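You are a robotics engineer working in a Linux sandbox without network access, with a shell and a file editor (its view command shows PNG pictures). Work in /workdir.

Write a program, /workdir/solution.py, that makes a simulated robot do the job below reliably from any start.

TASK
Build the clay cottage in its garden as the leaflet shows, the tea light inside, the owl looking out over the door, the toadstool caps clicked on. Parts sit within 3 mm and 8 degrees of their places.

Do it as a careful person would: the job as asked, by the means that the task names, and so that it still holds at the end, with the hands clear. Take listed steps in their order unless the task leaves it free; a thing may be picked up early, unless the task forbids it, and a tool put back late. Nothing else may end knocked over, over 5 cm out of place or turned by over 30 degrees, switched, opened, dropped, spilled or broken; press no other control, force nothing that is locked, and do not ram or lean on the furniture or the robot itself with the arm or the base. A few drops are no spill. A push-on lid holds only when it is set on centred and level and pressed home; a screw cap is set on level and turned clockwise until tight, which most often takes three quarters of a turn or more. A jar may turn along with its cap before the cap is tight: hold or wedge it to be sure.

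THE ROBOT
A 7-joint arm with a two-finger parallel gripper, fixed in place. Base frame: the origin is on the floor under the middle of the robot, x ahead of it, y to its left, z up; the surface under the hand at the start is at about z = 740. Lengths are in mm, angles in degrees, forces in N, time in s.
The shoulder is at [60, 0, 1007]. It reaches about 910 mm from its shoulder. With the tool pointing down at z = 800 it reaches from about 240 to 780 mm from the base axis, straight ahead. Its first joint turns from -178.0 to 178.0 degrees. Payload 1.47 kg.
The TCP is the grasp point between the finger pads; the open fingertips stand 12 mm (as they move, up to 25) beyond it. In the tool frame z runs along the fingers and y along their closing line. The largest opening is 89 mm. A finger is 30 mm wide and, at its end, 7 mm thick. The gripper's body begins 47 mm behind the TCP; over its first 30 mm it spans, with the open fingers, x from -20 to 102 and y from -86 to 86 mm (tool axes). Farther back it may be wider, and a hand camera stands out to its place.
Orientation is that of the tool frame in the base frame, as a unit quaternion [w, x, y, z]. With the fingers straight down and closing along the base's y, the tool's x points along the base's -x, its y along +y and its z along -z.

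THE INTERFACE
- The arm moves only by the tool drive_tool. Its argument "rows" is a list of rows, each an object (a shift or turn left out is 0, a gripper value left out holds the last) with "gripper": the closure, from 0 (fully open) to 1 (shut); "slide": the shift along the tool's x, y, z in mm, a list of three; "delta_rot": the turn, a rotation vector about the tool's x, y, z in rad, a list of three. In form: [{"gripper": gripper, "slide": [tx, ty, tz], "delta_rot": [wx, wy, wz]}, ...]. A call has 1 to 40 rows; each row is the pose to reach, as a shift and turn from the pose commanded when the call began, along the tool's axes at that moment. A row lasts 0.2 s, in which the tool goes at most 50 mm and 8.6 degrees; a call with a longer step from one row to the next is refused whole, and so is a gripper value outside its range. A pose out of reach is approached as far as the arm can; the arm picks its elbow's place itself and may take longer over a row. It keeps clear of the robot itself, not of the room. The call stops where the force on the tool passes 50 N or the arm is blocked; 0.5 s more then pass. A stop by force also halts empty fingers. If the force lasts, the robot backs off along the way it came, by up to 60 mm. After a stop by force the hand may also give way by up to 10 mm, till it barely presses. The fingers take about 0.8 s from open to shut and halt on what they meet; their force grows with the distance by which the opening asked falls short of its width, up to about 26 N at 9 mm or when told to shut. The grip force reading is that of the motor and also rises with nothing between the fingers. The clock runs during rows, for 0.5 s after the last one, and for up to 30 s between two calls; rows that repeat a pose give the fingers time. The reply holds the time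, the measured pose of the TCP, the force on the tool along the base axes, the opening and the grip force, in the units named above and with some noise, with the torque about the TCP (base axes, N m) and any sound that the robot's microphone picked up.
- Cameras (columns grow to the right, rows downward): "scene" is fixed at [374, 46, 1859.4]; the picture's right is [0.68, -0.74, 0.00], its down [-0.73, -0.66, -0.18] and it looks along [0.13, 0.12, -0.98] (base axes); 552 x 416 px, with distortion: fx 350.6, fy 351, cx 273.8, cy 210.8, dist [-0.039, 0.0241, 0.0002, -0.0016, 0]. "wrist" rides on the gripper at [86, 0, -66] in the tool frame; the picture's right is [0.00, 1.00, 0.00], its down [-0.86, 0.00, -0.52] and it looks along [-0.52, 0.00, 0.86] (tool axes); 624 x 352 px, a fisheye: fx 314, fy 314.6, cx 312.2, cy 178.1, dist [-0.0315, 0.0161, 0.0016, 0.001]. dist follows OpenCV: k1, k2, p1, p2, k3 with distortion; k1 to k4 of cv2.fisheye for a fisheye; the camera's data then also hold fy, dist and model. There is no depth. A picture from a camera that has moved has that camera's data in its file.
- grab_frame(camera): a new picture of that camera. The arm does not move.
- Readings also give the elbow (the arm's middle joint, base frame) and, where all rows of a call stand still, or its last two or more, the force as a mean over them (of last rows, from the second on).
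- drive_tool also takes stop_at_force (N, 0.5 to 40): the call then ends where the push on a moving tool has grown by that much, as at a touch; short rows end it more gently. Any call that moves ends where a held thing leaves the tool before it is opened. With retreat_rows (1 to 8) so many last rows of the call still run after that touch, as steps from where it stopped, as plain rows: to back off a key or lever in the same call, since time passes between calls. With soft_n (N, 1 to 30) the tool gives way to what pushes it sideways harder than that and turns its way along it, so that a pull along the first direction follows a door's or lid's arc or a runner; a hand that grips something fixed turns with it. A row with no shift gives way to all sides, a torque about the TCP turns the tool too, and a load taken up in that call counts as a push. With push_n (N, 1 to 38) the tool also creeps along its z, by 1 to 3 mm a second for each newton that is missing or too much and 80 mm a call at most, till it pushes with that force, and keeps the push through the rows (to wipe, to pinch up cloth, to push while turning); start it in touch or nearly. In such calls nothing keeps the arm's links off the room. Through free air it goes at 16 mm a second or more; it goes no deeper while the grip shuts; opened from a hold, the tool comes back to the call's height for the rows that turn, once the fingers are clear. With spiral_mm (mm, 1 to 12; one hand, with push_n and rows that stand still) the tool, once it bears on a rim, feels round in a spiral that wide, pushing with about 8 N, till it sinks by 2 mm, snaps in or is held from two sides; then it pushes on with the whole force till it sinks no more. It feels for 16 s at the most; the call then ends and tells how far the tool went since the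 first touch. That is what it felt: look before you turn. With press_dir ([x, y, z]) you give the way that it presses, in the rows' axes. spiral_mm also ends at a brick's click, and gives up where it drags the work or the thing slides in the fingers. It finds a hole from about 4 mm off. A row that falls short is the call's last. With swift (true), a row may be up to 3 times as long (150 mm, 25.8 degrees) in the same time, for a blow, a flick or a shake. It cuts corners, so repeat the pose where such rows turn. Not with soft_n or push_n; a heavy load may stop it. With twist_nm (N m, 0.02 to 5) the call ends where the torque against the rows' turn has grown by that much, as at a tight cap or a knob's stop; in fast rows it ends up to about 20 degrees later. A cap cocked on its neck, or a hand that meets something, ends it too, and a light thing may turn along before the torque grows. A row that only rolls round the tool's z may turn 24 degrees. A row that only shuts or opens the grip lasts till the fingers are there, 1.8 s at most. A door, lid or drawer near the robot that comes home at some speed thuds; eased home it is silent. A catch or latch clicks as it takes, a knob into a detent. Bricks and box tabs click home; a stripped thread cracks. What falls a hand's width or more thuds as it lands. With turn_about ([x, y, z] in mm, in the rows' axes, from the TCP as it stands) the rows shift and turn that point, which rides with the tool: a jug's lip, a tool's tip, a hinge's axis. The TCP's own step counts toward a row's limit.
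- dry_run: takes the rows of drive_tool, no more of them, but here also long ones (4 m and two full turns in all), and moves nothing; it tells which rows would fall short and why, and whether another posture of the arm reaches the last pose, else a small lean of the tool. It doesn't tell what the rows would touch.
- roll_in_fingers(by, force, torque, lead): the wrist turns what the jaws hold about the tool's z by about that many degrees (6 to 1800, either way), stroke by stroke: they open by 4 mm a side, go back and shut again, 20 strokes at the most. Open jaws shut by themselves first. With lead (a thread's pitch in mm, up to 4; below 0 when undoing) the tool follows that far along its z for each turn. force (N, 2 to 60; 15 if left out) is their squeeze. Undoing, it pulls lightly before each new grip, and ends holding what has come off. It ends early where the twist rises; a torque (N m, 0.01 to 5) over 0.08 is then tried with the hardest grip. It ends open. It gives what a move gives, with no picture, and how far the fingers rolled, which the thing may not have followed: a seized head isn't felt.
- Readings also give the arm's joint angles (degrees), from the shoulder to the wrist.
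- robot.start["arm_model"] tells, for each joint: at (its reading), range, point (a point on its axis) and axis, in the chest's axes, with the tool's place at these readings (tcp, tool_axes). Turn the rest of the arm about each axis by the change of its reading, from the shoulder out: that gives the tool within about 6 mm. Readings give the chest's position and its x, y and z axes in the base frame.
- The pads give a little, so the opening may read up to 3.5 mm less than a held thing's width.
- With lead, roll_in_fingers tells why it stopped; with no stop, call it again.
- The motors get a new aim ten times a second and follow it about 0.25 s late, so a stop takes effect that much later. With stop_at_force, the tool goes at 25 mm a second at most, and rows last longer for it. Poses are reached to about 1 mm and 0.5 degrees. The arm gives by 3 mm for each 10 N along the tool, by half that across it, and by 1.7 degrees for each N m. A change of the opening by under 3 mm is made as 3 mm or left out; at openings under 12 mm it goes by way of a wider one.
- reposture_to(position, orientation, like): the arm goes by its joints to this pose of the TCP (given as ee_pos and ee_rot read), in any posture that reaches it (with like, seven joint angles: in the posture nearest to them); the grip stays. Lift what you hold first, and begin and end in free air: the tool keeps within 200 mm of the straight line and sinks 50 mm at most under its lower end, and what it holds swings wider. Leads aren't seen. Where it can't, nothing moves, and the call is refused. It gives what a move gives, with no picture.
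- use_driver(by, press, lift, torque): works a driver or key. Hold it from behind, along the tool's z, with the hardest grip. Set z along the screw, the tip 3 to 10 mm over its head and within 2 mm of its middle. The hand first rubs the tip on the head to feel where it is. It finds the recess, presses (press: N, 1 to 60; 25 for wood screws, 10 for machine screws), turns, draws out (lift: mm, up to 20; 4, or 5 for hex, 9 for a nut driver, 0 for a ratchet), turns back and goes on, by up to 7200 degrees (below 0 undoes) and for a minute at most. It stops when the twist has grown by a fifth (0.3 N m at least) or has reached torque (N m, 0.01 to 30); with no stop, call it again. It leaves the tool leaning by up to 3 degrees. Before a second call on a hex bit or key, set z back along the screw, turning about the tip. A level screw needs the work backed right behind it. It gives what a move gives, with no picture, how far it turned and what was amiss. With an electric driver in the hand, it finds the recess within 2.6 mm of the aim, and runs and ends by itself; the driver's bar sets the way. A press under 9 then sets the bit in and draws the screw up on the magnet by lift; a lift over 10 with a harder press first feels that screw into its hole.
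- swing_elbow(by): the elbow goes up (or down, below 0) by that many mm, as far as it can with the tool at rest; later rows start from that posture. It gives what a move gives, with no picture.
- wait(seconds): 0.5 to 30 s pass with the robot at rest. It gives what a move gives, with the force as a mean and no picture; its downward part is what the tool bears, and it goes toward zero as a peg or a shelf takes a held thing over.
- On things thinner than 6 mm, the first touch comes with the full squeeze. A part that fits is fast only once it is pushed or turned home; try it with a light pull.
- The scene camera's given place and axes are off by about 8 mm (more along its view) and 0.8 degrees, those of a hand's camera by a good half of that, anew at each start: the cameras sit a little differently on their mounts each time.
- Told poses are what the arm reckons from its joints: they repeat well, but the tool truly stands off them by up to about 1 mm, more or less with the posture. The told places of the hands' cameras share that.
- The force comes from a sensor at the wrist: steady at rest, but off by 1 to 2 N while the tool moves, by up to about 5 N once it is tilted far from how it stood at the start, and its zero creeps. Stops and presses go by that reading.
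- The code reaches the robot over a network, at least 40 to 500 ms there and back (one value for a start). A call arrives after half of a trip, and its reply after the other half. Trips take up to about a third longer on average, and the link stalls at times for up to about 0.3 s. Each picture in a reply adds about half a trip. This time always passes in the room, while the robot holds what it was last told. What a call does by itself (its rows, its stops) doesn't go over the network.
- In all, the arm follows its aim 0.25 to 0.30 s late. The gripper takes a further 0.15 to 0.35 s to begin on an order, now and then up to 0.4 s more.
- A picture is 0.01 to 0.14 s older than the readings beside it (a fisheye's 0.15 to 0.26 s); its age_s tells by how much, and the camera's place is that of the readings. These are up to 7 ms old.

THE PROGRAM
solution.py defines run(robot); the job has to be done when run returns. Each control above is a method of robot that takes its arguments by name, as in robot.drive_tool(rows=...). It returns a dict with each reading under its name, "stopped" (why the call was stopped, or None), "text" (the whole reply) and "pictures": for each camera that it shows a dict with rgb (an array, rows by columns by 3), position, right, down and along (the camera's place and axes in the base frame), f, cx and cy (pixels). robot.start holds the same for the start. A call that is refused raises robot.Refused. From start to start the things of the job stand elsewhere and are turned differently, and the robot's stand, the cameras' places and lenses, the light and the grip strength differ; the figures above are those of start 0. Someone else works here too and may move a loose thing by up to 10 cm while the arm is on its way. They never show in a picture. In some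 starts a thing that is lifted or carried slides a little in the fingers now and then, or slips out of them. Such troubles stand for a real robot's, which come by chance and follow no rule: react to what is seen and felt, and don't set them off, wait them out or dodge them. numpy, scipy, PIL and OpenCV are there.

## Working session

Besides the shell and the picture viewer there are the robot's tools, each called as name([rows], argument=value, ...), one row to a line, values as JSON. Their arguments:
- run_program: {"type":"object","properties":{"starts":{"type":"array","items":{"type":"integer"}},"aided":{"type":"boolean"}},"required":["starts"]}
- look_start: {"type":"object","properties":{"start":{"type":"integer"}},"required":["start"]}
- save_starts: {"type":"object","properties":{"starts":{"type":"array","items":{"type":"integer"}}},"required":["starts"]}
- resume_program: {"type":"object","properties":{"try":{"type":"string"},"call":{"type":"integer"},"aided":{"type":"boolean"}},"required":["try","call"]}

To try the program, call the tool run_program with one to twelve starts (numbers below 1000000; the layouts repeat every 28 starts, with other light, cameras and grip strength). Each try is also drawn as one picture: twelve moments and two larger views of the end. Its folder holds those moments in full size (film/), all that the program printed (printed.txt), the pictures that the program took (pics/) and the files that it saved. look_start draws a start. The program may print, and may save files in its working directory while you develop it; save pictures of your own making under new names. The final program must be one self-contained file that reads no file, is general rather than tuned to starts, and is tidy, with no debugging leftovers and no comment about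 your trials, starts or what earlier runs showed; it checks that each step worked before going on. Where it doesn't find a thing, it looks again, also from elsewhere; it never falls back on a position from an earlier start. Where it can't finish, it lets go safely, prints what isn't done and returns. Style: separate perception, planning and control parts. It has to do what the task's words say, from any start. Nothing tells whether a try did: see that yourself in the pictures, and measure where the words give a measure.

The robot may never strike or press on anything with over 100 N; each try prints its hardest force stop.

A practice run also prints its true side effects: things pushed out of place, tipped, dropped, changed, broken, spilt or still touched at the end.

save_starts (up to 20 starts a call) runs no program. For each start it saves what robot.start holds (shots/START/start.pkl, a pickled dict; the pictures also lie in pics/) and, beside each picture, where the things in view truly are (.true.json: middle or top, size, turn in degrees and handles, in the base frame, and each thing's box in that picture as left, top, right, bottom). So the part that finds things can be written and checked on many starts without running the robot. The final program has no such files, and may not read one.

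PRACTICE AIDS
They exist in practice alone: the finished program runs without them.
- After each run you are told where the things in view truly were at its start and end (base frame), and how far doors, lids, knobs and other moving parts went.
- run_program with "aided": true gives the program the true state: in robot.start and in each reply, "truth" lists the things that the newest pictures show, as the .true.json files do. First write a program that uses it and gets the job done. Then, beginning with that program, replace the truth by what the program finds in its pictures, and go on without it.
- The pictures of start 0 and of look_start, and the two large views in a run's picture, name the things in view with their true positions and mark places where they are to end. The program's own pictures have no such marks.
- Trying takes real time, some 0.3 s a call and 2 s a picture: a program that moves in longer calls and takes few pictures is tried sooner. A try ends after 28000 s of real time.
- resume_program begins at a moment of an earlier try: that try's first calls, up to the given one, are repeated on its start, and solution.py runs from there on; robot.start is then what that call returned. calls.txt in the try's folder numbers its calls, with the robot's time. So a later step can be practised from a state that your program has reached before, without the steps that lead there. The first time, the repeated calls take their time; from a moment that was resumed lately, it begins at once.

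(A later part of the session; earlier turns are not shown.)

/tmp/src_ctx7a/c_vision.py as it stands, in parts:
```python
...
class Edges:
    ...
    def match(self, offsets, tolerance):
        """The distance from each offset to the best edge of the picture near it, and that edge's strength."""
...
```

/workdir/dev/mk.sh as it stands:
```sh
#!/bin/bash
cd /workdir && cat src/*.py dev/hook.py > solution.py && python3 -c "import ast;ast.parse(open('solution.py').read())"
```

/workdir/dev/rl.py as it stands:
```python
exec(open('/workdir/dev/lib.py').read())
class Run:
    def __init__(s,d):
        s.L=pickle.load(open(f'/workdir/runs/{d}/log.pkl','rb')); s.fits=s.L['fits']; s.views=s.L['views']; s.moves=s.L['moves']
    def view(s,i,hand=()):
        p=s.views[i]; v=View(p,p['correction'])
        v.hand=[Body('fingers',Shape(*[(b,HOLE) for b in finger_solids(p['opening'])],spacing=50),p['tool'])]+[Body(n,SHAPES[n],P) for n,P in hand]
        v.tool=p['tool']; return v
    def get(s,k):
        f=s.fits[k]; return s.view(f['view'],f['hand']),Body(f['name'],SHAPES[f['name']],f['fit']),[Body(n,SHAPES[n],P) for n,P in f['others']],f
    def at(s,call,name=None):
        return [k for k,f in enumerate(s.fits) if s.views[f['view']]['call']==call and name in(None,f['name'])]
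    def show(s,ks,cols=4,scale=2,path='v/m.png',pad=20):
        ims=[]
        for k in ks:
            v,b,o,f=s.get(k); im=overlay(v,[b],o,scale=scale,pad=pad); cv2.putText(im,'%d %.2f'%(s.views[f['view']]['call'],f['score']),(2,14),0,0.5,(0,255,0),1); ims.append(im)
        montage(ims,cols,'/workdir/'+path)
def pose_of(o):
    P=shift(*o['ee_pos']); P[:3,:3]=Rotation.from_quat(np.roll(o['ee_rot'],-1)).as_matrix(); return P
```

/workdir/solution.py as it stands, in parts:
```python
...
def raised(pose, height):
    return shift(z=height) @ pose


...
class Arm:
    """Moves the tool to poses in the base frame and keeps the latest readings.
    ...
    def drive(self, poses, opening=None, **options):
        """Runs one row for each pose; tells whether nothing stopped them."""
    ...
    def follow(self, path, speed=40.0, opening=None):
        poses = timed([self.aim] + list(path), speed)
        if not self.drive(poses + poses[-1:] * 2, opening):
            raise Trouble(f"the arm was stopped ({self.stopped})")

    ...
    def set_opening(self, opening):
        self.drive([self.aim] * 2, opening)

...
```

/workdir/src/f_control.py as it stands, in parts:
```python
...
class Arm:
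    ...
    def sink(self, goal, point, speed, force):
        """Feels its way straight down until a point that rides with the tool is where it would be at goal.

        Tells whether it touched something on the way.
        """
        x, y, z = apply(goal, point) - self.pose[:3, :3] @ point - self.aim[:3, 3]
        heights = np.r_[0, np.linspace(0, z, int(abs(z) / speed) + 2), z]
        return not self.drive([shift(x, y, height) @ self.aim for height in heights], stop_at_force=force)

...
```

run_program(starts=[148,141,137,150,151,152,153,154], aided=true)

```text
start 148: the program ran to its end; ended at 1059 s after 428 calls; force stops 0; side effects: none; picture: runs/027_start148/film.png
truly, at the start (base frame, mm): garden plate middle [491.0, 506.0, 780.0], turned 114.0 degrees; electric tea light middle [405.0, 349.0, 758.0], turned 11.0 degrees; cottage door middle [137.0, 483.0, 773.0], turned -46.0 degrees; doorway gable middle [251.0, 594.0, 802.0], turned -46.0 degrees; cottage side wall middle [175.0, 520.0, 782.0], turned -46.0 degrees; window gable middle [288.0, 630.0, 802.0], turned -46.0 degrees; cottage side wall middle [212.0, 556.0, 782.0], turned -46.0 degrees; cottage roof middle [621.0, 257.0, 783.0], turned -18.0 degrees; chimney middle [731.0, 66.0, 759.0], turned 38.0 degrees; chimney pot middle [660.0, 394.0, 748.0], turned -78.0 degrees; little owl middle [368.0, 294.0, 759.0], turned -19.0 degrees; large fir tier middle [330.0, 716.0, 750.0], turned 179.0 degrees; medium fir tier middle [62.0, 645.0, 750.0], turned 49.0 degrees; small fir tier middle [314.0, 430.0, 757.0], turned -62.0 degrees; picket fence middle [746.0, 322.0, 759.0], turned -46.0 degrees; picket fence middle [478.0, 204.0, 759.0], turned -51.0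 degrees
truly, at the end (base frame, mm): garden plate middle [491.0, 506.0, 780.0], turned 114.0 degrees; window gable middle [450.0, 442.0, 800.0], turned -66.0 degrees; cottage roof middle [486.0, 458.0, 841.0], turned -66.0 degrees; chimney middle [453.0, 444.0, 894.0], turned 24.0 degrees; chimney pot middle [453.0, 445.0, 913.0], turned -60.0 degrees; little owl middle [519.0, 474.0, 894.0], turned 114.0 degrees; large fir tier middle [423.0, 555.0, 780.0], turned -126.0 degrees; medium fir tier middle [423.0, 554.0, 800.0], turned 11.0 degrees; small fir tier middle [423.0, 554.0, 827.0], turned -74.0 degrees; picket fence middle [547.0, 562.0, 763.0], turned -66.0 degrees; picket fence middle [582.0, 484.0, 763.0], turned -66.0 degrees; toadstool cap middle [464.0, 599.0, 782.0], turned -58.0 degrees; toadstool cap middle [490.0, 562.0, 781.0], turned -136.0 degrees
The cottage and its garden are built.

start 141: the program ran to its end; ended at 1165 s after 453 calls; force stops 0; side effects: none; picture: runs/027_start141/film.png
truly, at the start (base frame, mm): garden plate middle [410.0, 351.0, 780.0], turned -44.0 degrees; electric tea light middle [604.0, 355.0, 758.0], turned 139.0 degrees; cottage door middle [194.0, 536.0, 773.0], turned -63.0 degrees; doorway gable middle [334.0, 609.0, 802.0], turned -63.0 degrees; cottage side wall middle [240.0, 560.0, 782.0], turned -63.0 degrees; window gable middle [380.0, 633.0, 802.0], turned -63.0 degrees; cottage side wall middle [286.0, 584.0, 782.0], turned -63.0 degrees; cottage roof middle [674.0, 41.0, 783.0], turned -31.0 degrees; chimney middle [654.0, 276.0, 759.0], turned 113.0 degrees; chimney pot middle [251.0, 283.0, 748.0], turned -88.0 degrees; little owl middle [658.0, 201.0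, 759.0], turned 3.0 degrees; large fir tier middle [48.0, 585.0, 750.0], turned -61.0 degrees; medium fir tier middle [205.0, 350.0, 750.0], turned -139.0 degrees; small fir tier middle [85.0, 489.0, 757.0], turned -33.0 degrees; picket fence middle [565.0, 75.0, 759.0], turned -140.0 degrees; picket fence middle [643.0, -87.0, 759.0], turned -71.0 degrees
truly, at the end (base frame, mm): garden plate middle [410.0, 351.0, 780.0], turned -44.0 degrees; cottage door middle [368.0, 367.0, 771.0], turned -44.0 degrees; doorway gable middle [369.0, 368.0, 800.0], turned -44.0 degrees; cottage roof middle [397.0, 397.0, 841.0], turned -44.0 degrees; chimney middle [422.0, 422.0, 894.0], turned 136.0 degrees; chimney pot middle [422.0, 422.0, 913.0], turned -123.0 degrees; little owl middle [372.0, 371.0, 894.0], turned -44.0 degrees; large fir tier middle [491.0, 331.0, 780.0], turned 144.0 degrees; medium fir tier middle [492.0, 331.0, 800.0], turned 175.0 degrees; small fir tier middle [492.0, 331.0, 827.0], turned -83.0 degrees; picket fence middle [379.0, 277.0, 763.0], turned 136.0 degrees; picket fence middle [317.0, 337.0, 763.0], turned 136.0 degrees; toadstool cap middle [433.0, 299.0, 781.0], turned -118.0 degrees; toadstool cap middle [470.0, 274.0, 781.0], turned 109.0 degrees
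large tier: the arm was stopped (stopped in row 9: the held thing left the tool; the commanded pose is now the measured one)
large tier: the arm was stopped (stopped in row 3: the held thing left the tool; the commanded pose is now the measured one)
The cottage and its garden are built.

start 137: the program ran to its end; ended at 910 s after 411 calls; force stops 0; side effects: none; picture: runs/027_start137/film.png
truly, at the start (base frame, mm): garden plate middle [352.0, 489.0, 780.0], turned 34.0 degrees; electric tea light middle [525.0, 128.0, 758.0], turned -3.0 degrees; cottage door middle [138.0, 542.0, 773.0], turned -45.0 degrees; doorway gable middle [250.0, 654.0, 802.0], turned -45.0 degrees; cottage side wall middle [175.0, 578.0, 782.0], turned -45.0 degrees; window gable middle [287.0, 691.0, 802.0], turned -45.0 degrees; cottage side wall middle [212.0, 615.0, 782.0], turned -45.0 degrees; cottage roof middle [615.0, 380.0, 783.0], turned -118.0 degrees; chimney middle [688.0, 231.0, 759.0], turned 14.0 degrees; chimney pot middle [205.0, 398.0, 748.0], turned -51.0 degrees; little owl middle [609.0, 100.0, 759.0], turned -96.0 degrees; large fir tier middle [83.0, 700.0, 750.0], turned -46.0 degrees; medium fir tier middle [19.0, 606.0, 750.0], turned -8.0 degrees; small fir tier middle [320.0, 738.0, 757.0], turned 152.0 degrees; picket fence middle [723.0, 167.0, 759.0], turned 144.0 degrees; picket fence middle [426.0, 338.0, 759.0], turned -86.0 degrees
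truly, at the end (base frame, mm): garden plate middle [352.0, 489.0, 780.0], turned 34.0 degrees; cottage door middle [328.0, 451.0, 771.0], turned -146.0 degrees; doorway gable middle [326.0, 453.0, 800.0], turned 33.0 degrees; window gable middle [282.0, 519.0, 800.0], turned -146.0 degrees; cottage roof middle [305.0, 485.0, 841.0], turned 33.0 degrees; chimney middle [285.0, 515.0, 894.0], turned 33.0 degrees; chimney pot middle [285.0, 516.0, 913.0], turned -160.0 degrees; little owl middle [325.0, 455.0, 894.0], turned 33.0 degrees; large fir tier middle [390.0, 564.0, 780.0], turned -119.0 degrees; medium fir tier middle [390.0, 564.0, 800.0], turned -36.0 degrees; small fir tier middle [389.0, 564.0, 827.0], turned -149.0 degrees; picket fence middle [417.0, 443.0, 763.0], turned 34.0 degrees; picket fence middle [345.0, 396.0, 763.0], turned -146.0 degrees; toadstool cap middle [440.0, 531.0, 781.0], turned 8.0 degrees; toadstool cap middle [408.0, 500.0, 781.0], turned -70.0 degrees
The cottage and its garden are built.

start 150: the program ran to its end; ended at 988 s after 421 calls; force stops 0; side effects: none; picture: runs/027_start150/film.png
truly, at the start (base frame, mm): garden plate middle [577.0, 63.0, 780.0], turned 106.0 degrees; electric tea light middle [466.0, -306.0, 758.0], turned -15.0 degrees; cottage door middle [460.0, 323.0, 773.0], turned -96.0 degrees; doorway gable middle [618.0, 306.0, 802.0], turned -96.0 degrees; cottage side wall middle [512.0, 317.0, 782.0], turned -96.0 degrees; window gable middle [670.0, 300.0, 802.0], turned -96.0 degrees; cottage side wall middle [564.0, 312.0, 782.0], turned -96.0 degrees; cottage roof middle [628.0, -240.0, 783.0], turned -51.0 degrees; chimney middle [475.0, -231.0, 759.0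], turned 132.0 degrees; chimney pot middle [481.0, -386.0, 748.0], turned -167.0 degrees; little owl middle [469.0, -137.0, 759.0], turned -36.0 degrees; large fir tier middle [340.0, 139.0, 750.0], turned 18.0 degrees; medium fir tier middle [372.0, 531.0, 750.0], turned -122.0 degrees; small fir tier middle [719.0, 395.0, 757.0], turned 171.0 degrees; picket fence middle [462.0, -476.0, 759.0], turned 5.0 degrees; picket fence middle [332.0, -200.0, 759.0], turned 53.0 degrees
truly, at the end (base frame, mm): garden plate middle [576.0, 64.0, 780.0], turned 106.0 degrees; window gable middle [527.0, 5.0, 800.0], turned -74.0 degrees; cottage roof middle [565.0, 16.0, 841.0], turned -74.0 degrees; chimney middle [530.0, 6.0, 894.0], turned -164.0 degrees; chimney pot middle [530.0, 5.0, 913.0], turned -119.0 degrees; little owl middle [600.0, 26.0, 894.0], turned 106.0 degrees; large fir tier middle [516.0, 121.0, 780.0], turned 77.0 degrees; medium fir tier middle [517.0, 121.0, 800.0], turned -173.0 degrees; small fir tier middle [516.0, 121.0, 827.0], turned 150.0 degrees; picket fence middle [664.0, 28.0, 763.0], turned 106.0 degrees; picket fence middle [639.0, 111.0, 763.0], turned 106.0 degrees; toadstool cap middle [563.0, 160.0, 781.0], turned -59.0 degrees; toadstool cap middle [583.0, 120.0, 781.0], turned 140.0 degrees; slab holder middle [563.0, 312.0, 747.0], turned -96.0 degrees
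The cottage and its garden are built.

start 151: the program ran to its end; ended at 971 s after 415 calls; force stops 0; side effects: none; picture: runs/027_start151/film.png
truly, at the start (base frame, mm): garden plate middle [569.0, 290.0, 780.0], turned -92.0 degrees; electric tea light middle [677.0, 115.0, 758.0], turned -53.0 degrees; cottage door middle [275.0, 449.0, 773.0], turned -65.0 degrees; doorway gable middle [418.0, 517.0, 802.0], turned -65.0 degrees; cottage side wall middle [322.0, 471.0, 782.0], turned -65.0 degrees; window gable middle [465.0, 539.0, 802.0], turned -65.0 degrees; cottage side wall middle [369.0, 493.0, 782.0], turned -65.0 degrees; cottage roof middle [857.0, 202.0, 783.0], turned 64.0 degrees; chimney middle [753.0, -42.0, 759.0], turned 85.0 degrees; chimney pot middle [513.0, 32.0, 748.0], turned -118.0 degrees; little owl middle [743.0, 139.0, 759.0], turned 77.0 degrees; large fir tier middle [188.0, 534.0, 750.0], turned -166.0 degrees; medium fir tier middle [286.0, 669.0, 750.0], turned 108.0 degrees; small fir tier middle [198.0, 697.0, 757.0], turned -129.0 degrees; picket fence middle [804.0, 87.0, 759.0], turned 123.0 degrees; picket fence middle [577.0, 18.0, 759.0], turned 129.0 degrees
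truly, at the end (base frame, mm): garden plate middle [569.0, 290.0, 780.0], turned -92.0 degrees; cottage door middle [552.0, 333.0, 771.0], turned -92.0 degrees; doorway gable middle [555.0, 333.0, 800.0], turned -92.0 degrees; cottage roof middle [595.0, 331.0, 841.0], turned 88.0 degrees; chimney middle [630.0, 330.0, 894.0], turned 88.0 degrees; chimney pot middle [630.0, 331.0, 913.0], turned -88.0 degrees; little owl middle [558.0, 333.0, 894.0], turned -93.0 degrees; large fir tier middle [608.0, 216.0, 780.0], turned 28.0 degrees; medium fir tier middle [608.0, 217.0, 800.0], turned 62.0 degrees; small fir tier middle [608.0, 217.0, 827.0], turned -176.0 degrees; picket fence middle [494.0, 265.0, 763.0], turned 88.0 degrees; picket fence middle [496.0, 350.0, 763.0], turned -92.0 degrees; toadstool cap middle [545.0, 239.0, 781.0], turned -18.0 degrees; toadstool cap middle [551.0, 195.0, 781.0], turned -89.0 degrees
The cottage and its garden are built.

start 152: the program ran to its end; ended at 944 s after 422 calls; force stops 0; side effects: none; picture: runs/027_start152/film.png
truly, at the start (base frame, mm): garden plate middle [330.0, 523.0, 780.0], turned 136.0 degrees; electric tea light middle [199.0, 400.0, 758.0], turned 0.0 degrees; cottage door middle [125.0, 621.0, 773.0], turned -48.0 degrees; doorway gable middle [244.0, 727.0, 802.0], turned -48.0 degrees; cottage side wall middle [164.0, 656.0, 782.0], turned -48.0 degrees; window gable middle [282.0, 761.0, 802.0], turned -48.0 degrees; cottage side wall middle [203.0, 691.0, 782.0], turned -48.0 degrees; cottage roof middle [502.0, 301.0, 783.0], turned 165.0 degrees; chimney middle [562.0, 479.0, 759.0], turned 68.0 degrees; chimney pot middle [430.0, 196.0, 748.0], turned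 15.0 degrees; little owl middle [687.0, 152.0, 759.0], turned 26.0 degrees; large fir tier middle [163.0, 804.0, 750.0], turned -44.0 degrees; medium fir tier middle [136.0, 512.0, 750.0], turned 52.0 degrees; small fir tier middle [53.0, 695.0, 757.0], turned -30.0 degrees; picket fence middle [497.0, 129.0, 759.0], turned -24.0 degrees; picket fence middle [617.0, 167.0, 759.0], turned -146.0 degrees
truly, at the end (base frame, mm): garden plate middle [330.0, 523.0, 780.0], turned 136.0 degrees; cottage roof middle [343.0, 477.0, 841.0], turned 136.0 degrees; chimney middle [318.0, 450.0, 894.0], turned 137.0 degrees; chimney pot middle [318.0, 450.0, 913.0], turned 47.0 degrees; little owl middle [368.0, 503.0, 894.0], turned 136.0 degrees; large fir tier middle [248.0, 543.0, 780.0], turned -150.0 degrees; medium fir tier middle [249.0, 543.0, 800.0], turned 41.0 degrees; small fir tier middle [249.0, 543.0, 827.0], turned -50.0 degrees; picket fence middle [423.0, 536.0, 763.0], turned -44.0 degrees; picket fence middle [360.0, 596.0, 763.0], turned -44.0 degrees; toadstool cap middle [307.0, 575.0, 781.0], turned -113.0 degrees; toadstool cap middle [270.0, 599.0, 781.0], turned 28.0 degrees
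The cottage and its garden are built.

start 153: the program ran to its end; ended at 1201 s after 461 calls; force stops 0; side effects: none; picture: runs/027_start153/film.png
truly, at the start (base frame, mm): garden plate middle [452.0, 337.0, 780.0], turned -32.0 degrees; electric tea light middle [549.0, 80.0, 758.0], turned 95.0 degrees; cottage door middle [220.0, 406.0, 773.0], turned -32.0 degrees; doorway gable middle [305.0, 540.0, 802.0], turned -32.0 degrees; cottage side wall middle [248.0, 450.0, 782.0], turned -32.0 degrees; window gable middle [333.0, 583.0, 802.0], turned -32.0 degrees; cottage side wall middle [276.0, 494.0, 782.0], turned -32.0 degrees; cottage roof middle [667.0, 187.0, 783.0], turned -101.0 degrees; chimney middle [724.0, 74.0, 759.0], turned -110.0 degrees; chimney pot middle [512.0, 28.0, 748.0], turned -96.0 degrees; little owl middle [534.0, -45.0, 759.0], turned 100.0 degrees; large fir tier middle [112.0, 604.0, 750.0], turned 139.0 degrees; medium fir tier middle [61.0, 546.0, 750.0], turned -88.0 degrees; small fir tier middle [-6.0, 598.0, 757.0], turned -38.0 degrees; picket fence middle [689.0, -104.0, 759.0], turned -94.0 degrees; picket fence middle [510.0, 138.0, 759.0], turned -132.0 degrees
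truly, at the end (base frame, mm): garden plate middle [452.0, 337.0, 780.0], turned -32.0 degrees; cottage door middle [408.0, 344.0, 771.0], turned 148.0 degrees; doorway gable middle [409.0, 346.0, 800.0], turned -32.0 degrees; cottage roof middle [430.0, 379.0, 841.0], turned -32.0 degrees; chimney middle [449.0, 408.0, 894.0], turned -32.0 degrees; chimney pot middle [449.0, 408.0, 913.0], turned -53.0 degrees; little owl middle [411.0, 349.0, 894.0], turned -32.0 degrees; large fir tier middle [536.0, 334.0, 780.0], turned 2.0 degrees; medium fir tier middle [536.0, 334.0, 800.0], turned -137.0 degrees; small fir tier middle [536.0, 334.0, 827.0], turned -101.0 degrees; picket fence middle [437.0, 260.0, 763.0], turned 148.0 degrees; picket fence middle [364.0, 305.0, 763.0], turned 147.0 degrees; toadstool cap middle [485.0, 291.0, 781.0], turned -125.0 degrees; toadstool cap middle [526.0, 274.0, 781.0], turned -162.0 degrees
medium tier: it is not between the fingers
The cottage and its garden are built.

start 154: the program ran to its end; ended at 987 s after 413 calls; force stops 0; side effects: none; picture: runs/027_start154/film.png
truly, at the start (base frame, mm): garden plate middle [499.0, 114.0, 780.0], turned -119.0 degrees; electric tea light middle [379.0, -87.0, 758.0], turned 37.0 degrees; cottage door middle [346.0, 333.0, 773.0], turned -85.0 degrees; doorway gable middle [504.0, 346.0, 802.0], turned -85.0 degrees; cottage side wall middle [398.0, 337.0, 782.0], turned -85.0 degrees; window gable middle [556.0, 350.0, 802.0], turned -85.0 degrees; cottage side wall middle [449.0, 342.0, 782.0], turned -85.0 degrees; cottage roof middle [566.0, -136.0, 783.0], turned -85.0 degrees; chimney middle [646.0, -295.0, 759.0], turned 66.0 degrees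; chimney pot middle [277.0, -174.0, 748.0], turned 167.0 degrees; little owl middle [460.0, -324.0, 759.0], turned 69.0 degrees; large fir tier middle [255.0, 356.0, 750.0], turned 34.0 degrees; medium fir tier middle [480.0, 476.0, 750.0], turned 132.0 degrees; small fir tier middle [378.0, 443.0, 757.0], turned 169.0 degrees; picket fence middle [384.0, -196.0, 759.0], turned 0.0 degrees; picket fence middle [322.0, -115.0, 759.0], turned 92.0 degrees
truly, at the end (base frame, mm): garden plate middle [500.0, 115.0, 780.0], turned -119.0 degrees; cottage door middle [504.0, 161.0, 771.0], turned -119.0 degrees; doorway gable middle [507.0, 159.0, 800.0], turned -119.0 degrees; cottage roof middle [541.0, 140.0, 841.0], turned -119.0 degrees; chimney middle [573.0, 123.0, 894.0], turned 61.0 degrees; chimney pot middle [574.0, 123.0, 913.0], turned -158.0 degrees; little owl middle [509.0, 158.0, 894.0], turned -120.0 degrees; large fir tier middle [502.0, 32.0, 780.0], turned -148.0 degrees; medium fir tier middle [501.0, 31.0, 800.0], turned 81.0 degrees; small fir tier middle [501.0, 32.0, 827.0], turned 120.0 degrees; picket fence middle [422.0, 127.0, 763.0], turned -120.0 degrees; picket fence middle [464.0, 201.0, 763.0], turned -119.0 degrees; toadstool cap middle [455.0, 80.0, 781.0], turned -145.0 degrees; toadstool cap middle [441.0, 38.0, 782.0], turned 160.0 degrees; slab holder middle [449.0, 341.0, 747.0], turned -85.0 degrees; cottage leaflet middle [783.0, 89.0, 873.0], turned -96.0 degrees
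The cottage and its garden are built.
```

```bash
cd /workdir && python3 dev/sm.py 027; grep -h "press" runs/027_start148/notes.txt runs/027_start154/notes.txt | cut -c1-130
```

```text
027_start137 probes 2,1,1,1,1,1,1,1,1,1,1,1,1,1,1,1,1 p26 p26  cpu 64 s
     [51] tea light : gauge 4.3 APPLIED
     TRUTH ['cap unseen', 'cap unseen']
027_start141 probes 1,2,1,1,1,1,1,1,1,1,0,1,1,1,1,1,2,1 p14 p26  cpu 70 s
     [77] door 1.3 w: gauge 4.5 APPLIED
     [256] large tier: TROUBLE the arm was stopped (stopped in row 9: the held thing left the tool; the commanded pose is now the mea
     [258] large tier: TROUBLE the arm was stopped (stopped in row 3: the held thing left the tool; the commanded pose is now the mea
     [422] fence 5.6 : gauge 4.4 APPLIED
     TRUTH ['cap unseen', 'cap unseen']
027_start148 probes 1,1,2,1,1,1,2,1,1,1,1,1,1,1,1,1,1 p26 p40  cpu 66 s
     [99] doorway ga: gauge 3.3 APPLIED
     [189] roof 0.2 w: gauge 6.3 APPLIED
     TRUTH ['cap unseen', 'cap unseen']
027_start150 probes 1,2,1,1,2,1,1,1,1,1,1,1,1,1,1,1,1 p14 p26  cpu 64 s
     [77] door 1.3 w: gauge 3.7 APPLIED
     [145] side wall : gauge 6.1 APPLIED
     TRUTH ['cap unseen', 'cap unseen']
027_start151 probes 1,1,1,1,1,1,1,1,1,1,1,1,1,1,1,1,1 p26 p14  cpu 62 s
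     TRUTH ['cap unseen', 'cap unseen', 'fence [-0.4 -1.4 -2. ] yaw 0 tilt 0']
027_start152 probes 1,1,1,2,1,1,1,1,1,1,1,1,1,1,1,1,1 g0.0 p26 p14  cpu 64 s
     TRUTH ['cap unseen', 'cap unseen', 'fence [-0.3 -2.  -1.8] yaw -0 tilt 0', 'fence [-0.9 -1.3 -1.8] yaw -0 tilt 0']
027_start153 probes 1,2,1,1,2,1,1,1,1,1,1,0,2,1,1,1,1,1 p26 p26  cpu 70 s
     [76] door 1.4 w: gauge 3.9 APPLIED
     [145] side wall : gauge 5.2 APPLIED
     [284] medium tie: TROUBLE it is not between the fingers
     [325] medium tie: gauge 3.5 APPLIED
     TRUTH ['chimney [ 0.1 -2.6 -0. ] yaw 0 tilt 0', 'chimney pot [ 0.1 -2.6  0.4] yaw 0 tilt 0', 'cap not there']
027_start154 probes 1,1,1,1,1,1,1,1,1,1,1,1,1,1,1,1,1 p26 p26  cpu 60 s
     TRUTH ['cap not there']
[350] press 14  [-0.09 -0.22  0.64  0.12  0.57 -0.18] stopped in row 16: the force on the tool changed by as much as was asked; th
[352] press 26 snap [ 0.07  0.16  1.54  0.13  0.05 -0.02] stopped in row 25: the force on the tool changed by as much as was asked
[378] press 14  [-0.62  0.06  0.5  -0.15  0.41 -0.05] stopped in row 17: the force on the tool changed by as much as was asked; th
[380] press 26  [-0.29  0.55  0.65  0.11  0.41 -0.03] stopped in row 25: the force on the tool changed by as much as was asked; th
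[382] press 40 snap [-0.75 -0.46  0.48 -0.16  0.67  0.05] stopped in row 34: the force on the tool changed by as much as was asked
[335] press 14  [ 0.13 -0.59  0.44  0.19 -0.12  0.01] stopped in row 12: the force on the tool changed by as much as was asked; th
[337] press 26 snap [ 0.09 -0.14  1.64 -0.07 -0.11  0.01] stopped in row 16: the force on the tool changed by as much as was asked
[365] press 14  [ 0.3   0.13  0.59 -0.11  0.1  -0.1 ] stopped in row 12: the force on the tool changed by as much as was asked; th
[367] press 26 snap [ 0.09  0.43  0.59 -0.11  0.33 -0.22] stopped in row 16: the force on the tool changed by as much as was asked
```

```bash
cd /workdir && cat > dev/q16.py <<'E'
exec(open('/workdir/dev/rl.py').read())
import re
for d in sorted(sum([glob.glob(f'/workdir/runs/{a}*') for a in sys.argv[1:]],[])):
    n=d.split('/')[-1]
    try: R=Run(n)
    except: continue
    M={c:o for c,_,k,o in R.moves}; out=[]
    for l in open(d+'/notes.txt'):
        m=re.match(r'\[(\d+)\] press (\d+) (\w*)',l)
        if m:
            o=M[int(m.group(1))]; out.append('%s%s z%.1f F%.0f r%s'%(m.group(2),'*'*bool(m.group(3)),o['ee_pos'][2],o['force'][2],(re.findall(r'row (\d+)',o['stopped'] or '') or ['-'])[0]))
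    print(n,' | '.join(out))
E
python3 dev/q16.py 026 027; python3 - <<'E'
exec(open('/workdir/dev/rl.py').read())
R=Run('027_start154')
for c,_,k,o in R.moves:
    if c in (337,367): print(o['text'])
for v in R.views[-12:]:
    print(v['call'],[(t['name'],t['centre']) for t in v['truth'] or [] if 'cap' in t['name']])
E
```

```text
026_start140 14 z816.2 F1 r30 | 26* z814.6 F2 r21 | 14* z815.1 F1 r30
026_start141 14* z813.5 F2 r28 | 14 z815.0 F3 r28 | 26* z814.0 F3 r19
026_start142 14 z814.7 F1 r29 | 26* z813.6 F3 r19 | 14* z813.5 F1 r27
026_start143 14 z814.9 F2 r29 | 26* z813.6 F2 r21 | 14 z815.1 F2 r29 | 26* z813.9 F3 r20
026_start144 14 z815.2 F2 r31 | 26* z814.1 F2 r25 | 14 z815.1 F1 r30 | 26* z813.8 F2 r24
026_start145 14 z815.1 F1 r29 | 26 z814.1 F1 r21 | 38* z813.5 F32 r- | 14 z815.2 F1 r30 | 26* z813.9 F2 r22
026_start146 14 z814.9 F2 r29 | 26* z813.8 F2 r21 | 14 z815.0 F2 r30 | 26* z814.0 F3 r21
026_start147 14 z815.0 F2 r27 | 26* z813.7 F2 r20 | 14 z815.0 F2 r28 | 26* z813.8 F2 r18
026_start148 14 z814.8 F2 r33 | 26* z813.5 F3 r25 | 14 z814.4 F2 r30 | 26 z814.6 F5 r25 | 38 z814.0 F25 r- | 14 z814.5 F4 r33 | 26 z814.5 F4 r25 | 38 z814.1 F24 r- | 14 z814.5 F2 r32 | 26 z814.5 F4 r25 | 38 z813.8 F25 r- | 14 z814.3 F3 r32 | 26 z814.5 F4 r25 | 38 z814.0 F25 r- | 14 z814.4 F2 r32 | 26 z814.4 F4 r25 | 38 z813.9 F25 r- | 14 z814.4 F3 r33 | 26 z814.5 F4 r25 | 38 z814.1 F25 r-
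026_start149 14 z814.8 F2 r29 | 26* z813.7 F1 r20 | 14* z813.5 F1 r28
027_start137 14 z815.0 F2 r15 | 26* z813.7 F2 r21 | 14 z814.8 F2 r15 | 26* z813.8 F2 r23
027_start141 14* z813.6 F2 r13 | 14 z814.6 F3 r12 | 26* z813.5 F2 r17
027_start148 14 z814.6 F2 r16 | 26* z813.7 F3 r25 | 14 z814.4 F2 r17 | 26 z814.3 F3 r25 | 40* z814.4 F4 r34
027_start150 14* z813.9 F1 r14 | 14 z814.9 F2 r14 | 26* z813.8 F3 r20
027_start151 14 z814.8 F2 r14 | 26* z813.6 F3 r20 | 14* z813.8 F1 r15
027_start152 14 z815.8 F1 r13 | 26* z814.7 F2 r21 | 14* z814.8 F1 r15
027_start153 14 z815.2 F2 r13 | 26* z814.3 F2 r19 | 14 z815.2 F1 r13 | 26* z813.9 F2 r19
027_start154 14 z814.9 F2 r12 | 26* z813.7 F3 r16 | 14 z814.8 F3 r12 | 26* z814.8 F2 r16
time_s: 808.4
ee_pos: [455.6, 81.5, 813.7]
ee_rot: [0.0, 0.869, -0.495, -0.001]
force: [-1.9, -0.8, 3.4]
torque: [0.09, 0.05, -0.02]
opening: 0.0
grasp_force: 21.9
joint angles: [5.7, 3.2, 5.9, 141.8, -0.5, 35.2, 71.3]
elbow: [128.1, 12.0, 1297.1]
joints allow a turn about the tool's z of: [100.0, -240.0]
chest position: [0.1, -0.0, 1007.0]
chest axes: [[1.0, 0.0, 0.0001], [0.0, 1.0, 0.0], [-0.0001, 0.0, 1.0]]
heard: snap
stopped in row 16: the force on the tool changed by as much as was asked; the commanded pose now lies on the row's line, as far along as the tool got
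time_s: 877.6
ee_pos: [441.3, 38.2, 814.8]
ee_rot: [0.001, 1.0, 0.008, 0.003]
force: [-1.2, -0.8, 2.5]
torque: [0.11, 0.05, -0.02]
opening: 0.0
grasp_force: 22.4
joint angles: [6.5, -0.7, -0.7, 146.5, -0.2, 33.8, 5.1]
elbow: [108.9, 5.0, 1300.8]
joints allow a turn about the tool's z of: [170.0, -180.0]
chest position: [0.2, -0.0, 1007.0]
chest axes: [[1.0, 0.0, 0.0001], [0.0, 1.0, 0.0], [-0.0001, 0.0, 1.0]]
stopped in row 16: the force on the tool changed by as much as was asked; the commanded pose now lies on the row's line, as far along as the tool got
342 [('toadstool cap', [455.0, 80.0, 781.0])]
345 [('toadstool cap', [455.0, 80.0, 781.0])]
352 [('toadstool cap', [455.0, 80.0, 781.0])]
360 [('toadstool cap', [455.0, 80.0, 781.0])]
372 [('toadstool cap', [455.0, 80.0, 781.0])]
375 [('toadstool cap', [455.0, 80.0, 781.0])]
382 [('toadstool cap', [455.0, 80.0, 781.0])]
390 [('toadstool cap', [455.0, 80.0, 781.0])]
394 [('toadstool cap', [455.0, 80.0, 781.0])]
397 [('toadstool cap', [455.0, 80.0, 781.0])]
404 [('toadstool cap', [455.0, 80.0, 781.0])]
411 [('toadstool cap', [455.0, 80.0, 781.0])]
```

```bash
cd /workdir && grep -nE "heard|press|== cap|lower" runs/027_start154/notes.txt | tail -16 | cut -c1-120;  grep -nE "heard|press|== cap|lower" runs/027_start148/notes.txt | tail -16 | cut -c1-120; python3 - <<'E'
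exec(open('/workdir/dev/rl.py').read())
for r,cs in (('027_start154',range(362,371)),('027_start148',range(376,386))):
  R=Run(r)
  for c,_,k,o in R.moves:
    if c in cs: print(c,len(k.get('rows',[])),k.get('stop_at_force'),o['ee_pos'],o['force'],repr(o.get('heard')),(o['stopped'] or '')[:30],o['time_s'])
E
```

```text
123:[261] lower 9.0 [-0.22 -0.27  0.33  0.11  0.01 -0.01] 
132:[283] lower 3.0 [-0.25  0.11  0.05  0.22  0.05 -0.06] 
141:[304] lower 3.0 [-0.52  0.02  0.26 -0.12  0.1  -0.21] 
144:[309] == cap 1.3 w 30 lean 0 tip 0  [1.3, 1.3]
150:[324] lower 3.0 [ 0.    0.03  0.39 -0.12 -0.14  0.09] 
153:[335] press 14  [ 0.13 -0.59  0.44  0.19 -0.12  0.01] stopped in row 12: the force on the tool changed by as much as
154:[337] heard snap
155:[337] press 26 snap [ 0.09 -0.14  1.64 -0.07 -0.11  0.01] stopped in row 16: the force on the tool changed by as muc
156:[338] == cap 2.4 w 30 lean 8 tip 0  [2.4]
162:[354] lower 3.0 [ 0.05 -0.09  0.04  0.14 -0.15  0.37] 
165:[365] press 14  [ 0.3   0.13  0.59 -0.11  0.1  -0.1 ] stopped in row 12: the force on the tool changed by as much as
166:[366] heard snap
167:[367] press 26 snap [ 0.09  0.43  0.59 -0.11  0.33 -0.22] stopped in row 16: the force on the tool changed by as muc
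174:[384] lower 3.0 [-0.38  0.16  9.06 -0.15  0.2  -0.31] 
175:[385] lower 9.0 [-0.12  0.31 -0.14 -0.15  0.2  -0.31] 
184:[406] lower 3.0 [-0.22  0.22  0.03  0.05 -0.04 -0.09] 
129:[269] lower 3.0 [ 0.23  0.41  0.71 -0.02 -0.14 -0.05] 
138:[292] lower 3.0 [-0.25  0.29  0.23 -0.12 -0.04  0.13] 
147:[313] lower 3.0 [ 0.2   0.37  1.   -0.13 -0.05 -0.02] 
154:[323] == cap 2.8 w 30 lean 0 tip 0  [2.8, 2.8]
160:[339] lower 3.0 [ 0.46  0.07  0.11 -0.11  0.12  0.  ] 
163:[350] press 14  [-0.09 -0.22  0.64  0.12  0.57 -0.18] stopped in row 16: the force on the tool changed by as much as
164:[352] heard snap
165:[352] press 26 snap [ 0.07  0.16  1.54  0.13  0.05 -0.02] stopped in row 25: the force on the tool changed by as muc
166:[353] == cap 3.1 w 30 lean 16 tip 0  [3.1]
172:[369] lower 3.0 [ 0.41  0.16  0.31  0.08 -0.18  0.01] 
175:[378] press 14  [-0.62  0.06  0.5  -0.15  0.41 -0.05] stopped in row 17: the force on the tool changed by as much as
176:[380] press 26  [-0.29  0.55  0.65  0.11  0.41 -0.03] stopped in row 25: the force on the tool changed by as much as
177:[381] heard snap
178:[382] press 40 snap [-0.75 -0.46  0.48 -0.16  0.67  0.05] stopped in row 34: the force on the tool changed by as muc
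185:[399] lower 3.0 [ 0.03 -0.1   0.3   0.16  0.03 -0.08] 
194:[420] lower 3.0 [-0.01 -0.37  0.5   0.27  0.06  0.26] 
362 24 None [441.3, 38.8, 897.3] [0.3, -0.7, 0.6] None  863.7
363 7 None [441.3, 38.4, 833.5] [0.0, -0.9, 0.8] None  865.9
364 10 None [442.1, 38.6, 819.2] [-0.1, -0.6, 0.9] None  868.5
365 36 14 [441.5, 38.5, 814.8] [-0.6, -0.7, 3.3] None stopped in row 12: the force o 871.7
366 7 None [442.2, 38.6, 819.1] [0.2, -0.6, 0.4] 'snap'  873.8
367 36 26 [441.3, 38.2, 814.8] [-1.2, -0.8, 2.5] None stopped in row 16: the force o 877.6
368 9 None [442.8, 38.7, 832.6] [0.1, -1.0, 0.3] None  880.1
369 7 None [442.7, 38.4, 891.7] [0.3, -0.7, 0.4] None  882.7
370 10 None [337.3, -114.1, 891.5] [0.3, -0.4, 0.4] None  885.4
376 5 None [461.6, 595.9, 832.8] [-0.8, -0.3, 1.0] None  928.0
377 10 None [462.2, 596.3, 818.8] [-0.5, -0.2, 0.9] None  930.8
378 36 14 [461.7, 595.7, 814.4] [-0.8, -0.7, 2.4] None stopped in row 17: the force o 934.9
379 7 None [462.0, 596.5, 818.3] [-0.7, -0.2, 1.0] None  937.1
380 36 26 [462.3, 595.7, 814.3] [-0.9, -0.8, 3.2] None stopped in row 25: the force o 942.8
381 7 None [461.8, 595.9, 818.5] [-0.7, -0.3, 0.9] 'snap'  945.0
382 36 40 [461.2, 595.9, 814.4] [-1.3, -2.2, 4.0] None stopped in row 34: the force o 952.5
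383 9 None [459.4, 596.6, 831.7] [-0.8, -0.4, 1.0] None  955.1
384 8 None [460.3, 597.9, 949.5] [-0.9, -0.3, 1.1] None  959.4
385 16 None [472.3, 196.7, 953.7] [-0.7, -0.3, 1.0] None  963.4
```

```bash
cd /workdir && python3 - <<'E'
exec(open('/workdir/dev/rl.py').read())
R=Run('027_start154')
M={c:o for c,_,k,o in R.moves}
P=pose_of(M[354]); print(M[354]['ee_pos'],M[354]['opening'])
src=''.join(open(f).read() for f in sorted(glob.glob('/workdir/src/*.py')))
open('/workdir/solution.py','w').write(src+'''
def note(*a,reply=None):
    if reply is not None: print(reply["ee_pos"],reply["force"],reply["opening"],reply.get("heard"),(reply["stopped"] or "")[:40])
def run(robot):
    arm=Arm(robot); P=np.array(%r)
    arm.follow([raised(arm.aim,20)],8.0)
    arm.follow([raised(P,70)],20.0,opening=40)
    arm.follow([P],5.0)
    arm.set_opening(0)
    for f in (2,3,5):
        arm.drive([raised(P,h) for h in np.linspace(0,12,24)],stop_at_force=f)
        arm.drive([arm.aim]*3)
        arm.follow([P],3.0)
    arm.set_opening(40)
    arm.follow([raised(P,70)],10.0)
'''%P.tolist())
E
```

```text
[440.0, 37.7, 801.8] 29.5
```

resume_program(try="027_start154", call=368)

```text
start 154: the program ran to its end; ended at 911 s after 15 calls; force stops 0; side effects: none; picture: runs/028_start154/film.png
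truly, at the start (base frame, mm): garden plate middle [499.0, 114.0, 780.0], turned -119.0 degrees; electric tea light middle [379.0, -87.0, 758.0], turned 37.0 degrees; cottage door middle [346.0, 333.0, 773.0], turned -85.0 degrees; doorway gable middle [504.0, 346.0, 802.0], turned -85.0 degrees; cottage side wall middle [398.0, 337.0, 782.0], turned -85.0 degrees; window gable middle [556.0, 350.0, 802.0], turned -85.0 degrees; cottage side wall middle [449.0, 342.0, 782.0], turned -85.0 degrees; cottage roof middle [566.0, -136.0, 783.0], turned -85.0 degrees; chimney middle [646.0, -295.0, 759.0], turned 66.0 degrees; chimney pot middle [277.0, -174.0, 748.0], turned 167.0 degrees; little owl middle [460.0, -324.0, 759.0], turned 69.0 degrees; large fir tier middle [255.0, 356.0, 750.0], turned 34.0 degrees; medium fir tier middle [480.0, 476.0, 750.0], turned 132.0 degrees; small fir tier middle [378.0, 443.0, 757.0], turned 169.0 degrees; picket fence middle [384.0, -196.0, 759.0], turned 0.0 degrees; picket fence middle [322.0, -115.0, 759.0], turned 92.0 degrees
truly, at the end (base frame, mm): garden plate middle [499.0, 114.0, 780.0], turned -120.0 degrees; cottage door middle [504.0, 161.0, 771.0], turned -120.0 degrees; doorway gable middle [506.0, 159.0, 800.0], turned -120.0 degrees; cottage side wall middle [521.0, 105.0, 780.0], turned 150.0 degrees; cottage roof middle [540.0, 140.0, 841.0], turned -120.0 degrees; chimney middle [572.0, 122.0, 894.0], turned 60.0 degrees; chimney pot middle [573.0, 122.0, 913.0], turned -159.0 degrees; little owl middle [509.0, 158.0, 894.0], turned -120.0 degrees; large fir tier middle [501.0, 32.0, 780.0], turned -148.0 degrees; medium fir tier middle [500.0, 31.0, 800.0], turned 81.0 degrees; small fir tier middle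 [500.0, 31.0, 827.0], turned 120.0 degrees; picket fence middle [384.0, -196.0, 759.0], turned 0.0 degrees; picket fence middle [322.0, -115.0, 759.0], turned 92.0 degrees; toadstool cap middle [454.0, 80.0, 781.0], turned -146.0 degrees; toadstool cap middle [440.0, 38.0, 782.0], turned 160.0 degrees; slab holder middle [449.0, 341.0, 747.0], turned -85.0 degrees
[442.5, 38.7, 832.7] [0.1, -1.0, 0.3] 0.0 None 
[442.4, 38.6, 853.4] [0.2, -1.1, 0.4] 0.0 None 
[439.3, 37.6, 871.5] [0.3, -0.9, 0.5] 40.0 None 
[440.3, 37.8, 801.9] [0.7, -0.7, 0.7] 40.0 None 
[440.4, 37.8, 802.1] [0.6, -1.0, 1.2] 29.5 None 
[440.4, 37.8, 802.1] [0.3, -0.7, 1.0] 29.5 None stopped in row 5: the force on the tool 
[440.4, 37.8, 802.1] [0.2, -0.8, 0.7] 29.5 None 
[440.4, 37.8, 802.1] [0.3, -1.0, 0.6] 29.5 None 
[440.4, 37.8, 802.1] [0.3, -0.8, 0.8] 29.5 None stopped in row 4: the force on the tool 
[440.3, 37.8, 802.1] [2.7, -0.3, 1.0] 29.5 None 
[440.3, 37.8, 802.1] [2.9, -0.1, 0.8] 29.5 None 
[439.4, 38.0, 802.2] [0.2, -0.2, 0.7] 29.5 None stopped in row 7: the force on the tool 
[439.4, 38.0, 802.2] [-0.6, 1.9, 1.6] 29.5 None 
[439.4, 37.9, 802.2] [-0.7, 2.1, 1.7] 29.5 None 
[439.7, 36.9, 802.5] [0.1, -0.8, 0.7] 39.6 None 
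[440.0, 37.0, 871.7] [-0.2, -0.7, 0.3] 39.6 None
```

```bash
cd /workdir && dev/mk.sh; awk -F'[][]' '$2>=243 && $2<=305' runs/027_start141/notes.txt | cut -c1-150 | grep -v "stock"; echo; awk -F'[][]' '$2>=274 && $2<=328' runs/027_start153/notes.txt | cut -c1-150 | grep -v stock; python3 - <<'E'
exec(open('/workdir/dev/rl.py').read())
for r,cs in (('027_start141',range(251,262)),('027_start153',range(279,287))):
  R=Run(r)
  for c,_,k,o in R.moves:
    if c in cs: print(c,len(k.get('rows',[])),k.get('stop_at_force'),o['ee_pos'],o['force'],o['opening'],repr(o.get('heard')),(o['stopped'] or '')[:50],o['time_s'])
E
```

```text
[247]   fit plate [ 0.21  0.27 -0.03  0.    0.   -0.06] 0.84 452
[247]   fit chimney pot [ 0.54  0.21 -0.   -0.    0.    0.  ] 0.61 90
[247] == large tier 0.2 w 54 lean 0 tip 0  [0.2]
[250]   fit large tier [ 0.03  0.44  0.   -0.   -0.   -0.  ] 0.98 205
[253]   fit large tier [ 0.33  0.02  0.25 -0.   -0.    0.  ] 0.92 208
[255] gripped 54.0 54 [-0.06 -0.15 -0.32 -0.15  0.    0.11]
[256] TROUBLE the arm was stopped (stopped in row 9: the held thing left the tool; the commanded pose is now the measured one)
[258] TROUBLE the arm was stopped (stopped in row 3: the held thing left the tool; the commanded pose is now the measured one)
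[281] == large tier 0.2 w 54 lean 0 tip 0  [0.2]
[284]   fit large tier [ 0.04  0.18  0.   -0.   -0.    0.  ] 1.0 205
[287]   fit large tier [ 0.15  0.25  0.09 -0.   -0.    0.  ] 0.93 208
[289] gripped 53.6 54 [ 0.07 -0.09 -0.38 -0.14  0.01 -0.12]
[294]   fit plate [-0.19 -0.26 -0.01  0.   -0.    0.07] 0.93 446
[294] probe [0. 0. 0.]
[297] lower 3.0 [ 0.07 -0.26  0.03 -0.13 -0.05 -0.14] 
[302]   fit plate [ 0.08  0.07 -0.04  0.    0.   -0.  ] 0.88 436
[302]   fit large tier [ 0.17 -0.37  0.    0.    0.   -0.  ] 0.9 194
[302] == medium tier 1.0 w 44 lean 0 tip 0  [1.0]

[274]   fit plate [-0.14  0.03 -0.07  0.   -0.   -0.06] 0.9 438
[274]   fit large tier [ 0.2   0.37  0.   -0.    0.    0.  ] 0.84 197
[274] == medium tier 1.0 w 44 lean 0 tip 0  [1.0]
[278]   fit medium tier [-0.1   0.57 -0.    0.   -0.    0.  ] 0.98 165
[281]   fit medium tier [-0.21  0.16 -0.01 -0.   -0.    0.  ] 0.87 167
[283] gripped 0.0 44 [-0.6  -0.25 -0.21  0.17 -0.16  0.23]
[284] TROUBLE it is not between the fingers
[307] medium tier [0.84, 0.41, 0.37, 0.32, 0.28, 0.27] [ 78.07 480.  ]
[307] == medium tier 1.0 w 44 lean 0 tip 0  [1.0]
[310]   fit medium tier [-0.02  0.06 -0.01 -0.   -0.    0.  ] 0.96 165
[313]   fit medium tier [-0.08  0.17 -0.04 -0.   -0.    0.  ] 0.9 167
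[315] gripped 42.8 44 [ 0.28  0.17 -0.24  0.17  0.   -0.05]
[320]   fit plate [ 0.03 -0.21 -0.    0.    0.   -0.14] 0.76 299
[320] probe [0. 0. 0.]
[322] lower 3.0 [ 0.15 -0.46 31.45  0.04  0.07  0.09] 
[323] lower 9.0 [ 0.36 -0.1   3.65  0.04  0.07  0.09] 
[325] lower 3.0 [-0.35  0.03 33.55  0.04  0.07  0.09] 
[325] gauge 3.5 APPLIED
[325] probe [0. 0. 0.]
[327] lower 3.0 [ 0.45 -0.14  3.65  0.04  0.07  0.09] 
251 4 None [48.3, 583.3, 824.9] [-0.1, 0.5, 0.3] 67.7 None  658.9
252 5 None [48.2, 584.3, 787.5] [-0.2, 0.4, 0.5] 67.7 None  660.8
254 11 4 [48.3, 583.8, 763.8] [-0.1, 0.2, 0.5] 67.7 None  664.4
255 2 None [48.1, 583.8, 764.0] [0.0, 0.3, 0.4] 54.0 None  666.9
256 9 None [48.3, 586.8, 784.5] [-0.3, -1.0, 7.2] 1.6 None stopped in row 9: the held thing left the tool; th 670.1
257 2 None [48.3, 586.7, 784.2] [-0.1, -0.7, 5.2] 0.0 None  671.4
258 14 None [48.5, 585.8, 823.4] [0.3, 0.2, 0.1] 0.0 None stopped in row 3: the held thing left the tool; th 672.7
259 13 None [48.2, 584.8, 1109.7] [-0.1, 0.2, 0.3] 0.0 None  676.2
260 0 None [52.0, 399.6, 1110.2] [-0.1, 0.5, 0.4] 0.0 None  678.2
261 4 None [52.0, 399.9, 1129.6] [-0.1, 0.3, 0.3] 0.0 None  680.0
279 4 None [61.3, 545.1, 820.8] [0.3, -0.1, 0.1] 58.4 None  759.9
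280 5 None [61.6, 544.6, 789.0] [0.1, -0.1, 0.2] 58.4 None  761.7
282 11 4 [61.5, 544.5, 765.1] [0.1, -0.1, -0.1] 58.4 None  765.3
283 2 None [61.4, 544.4, 765.2] [0.1, -0.2, 0.1] 0.0 None  767.8
284 2 None [61.3, 544.5, 765.6] [0.0, 0.1, 0.2] 58.0 None  769.6
285 14 None [61.4, 545.1, 1110.0] [-0.1, -0.1, 0.0] 58.0 None  773.3
286 0 None [61.2, 399.6, 1109.9] [-0.2, -0.3, 0.5] 58.0 None  775.0
```

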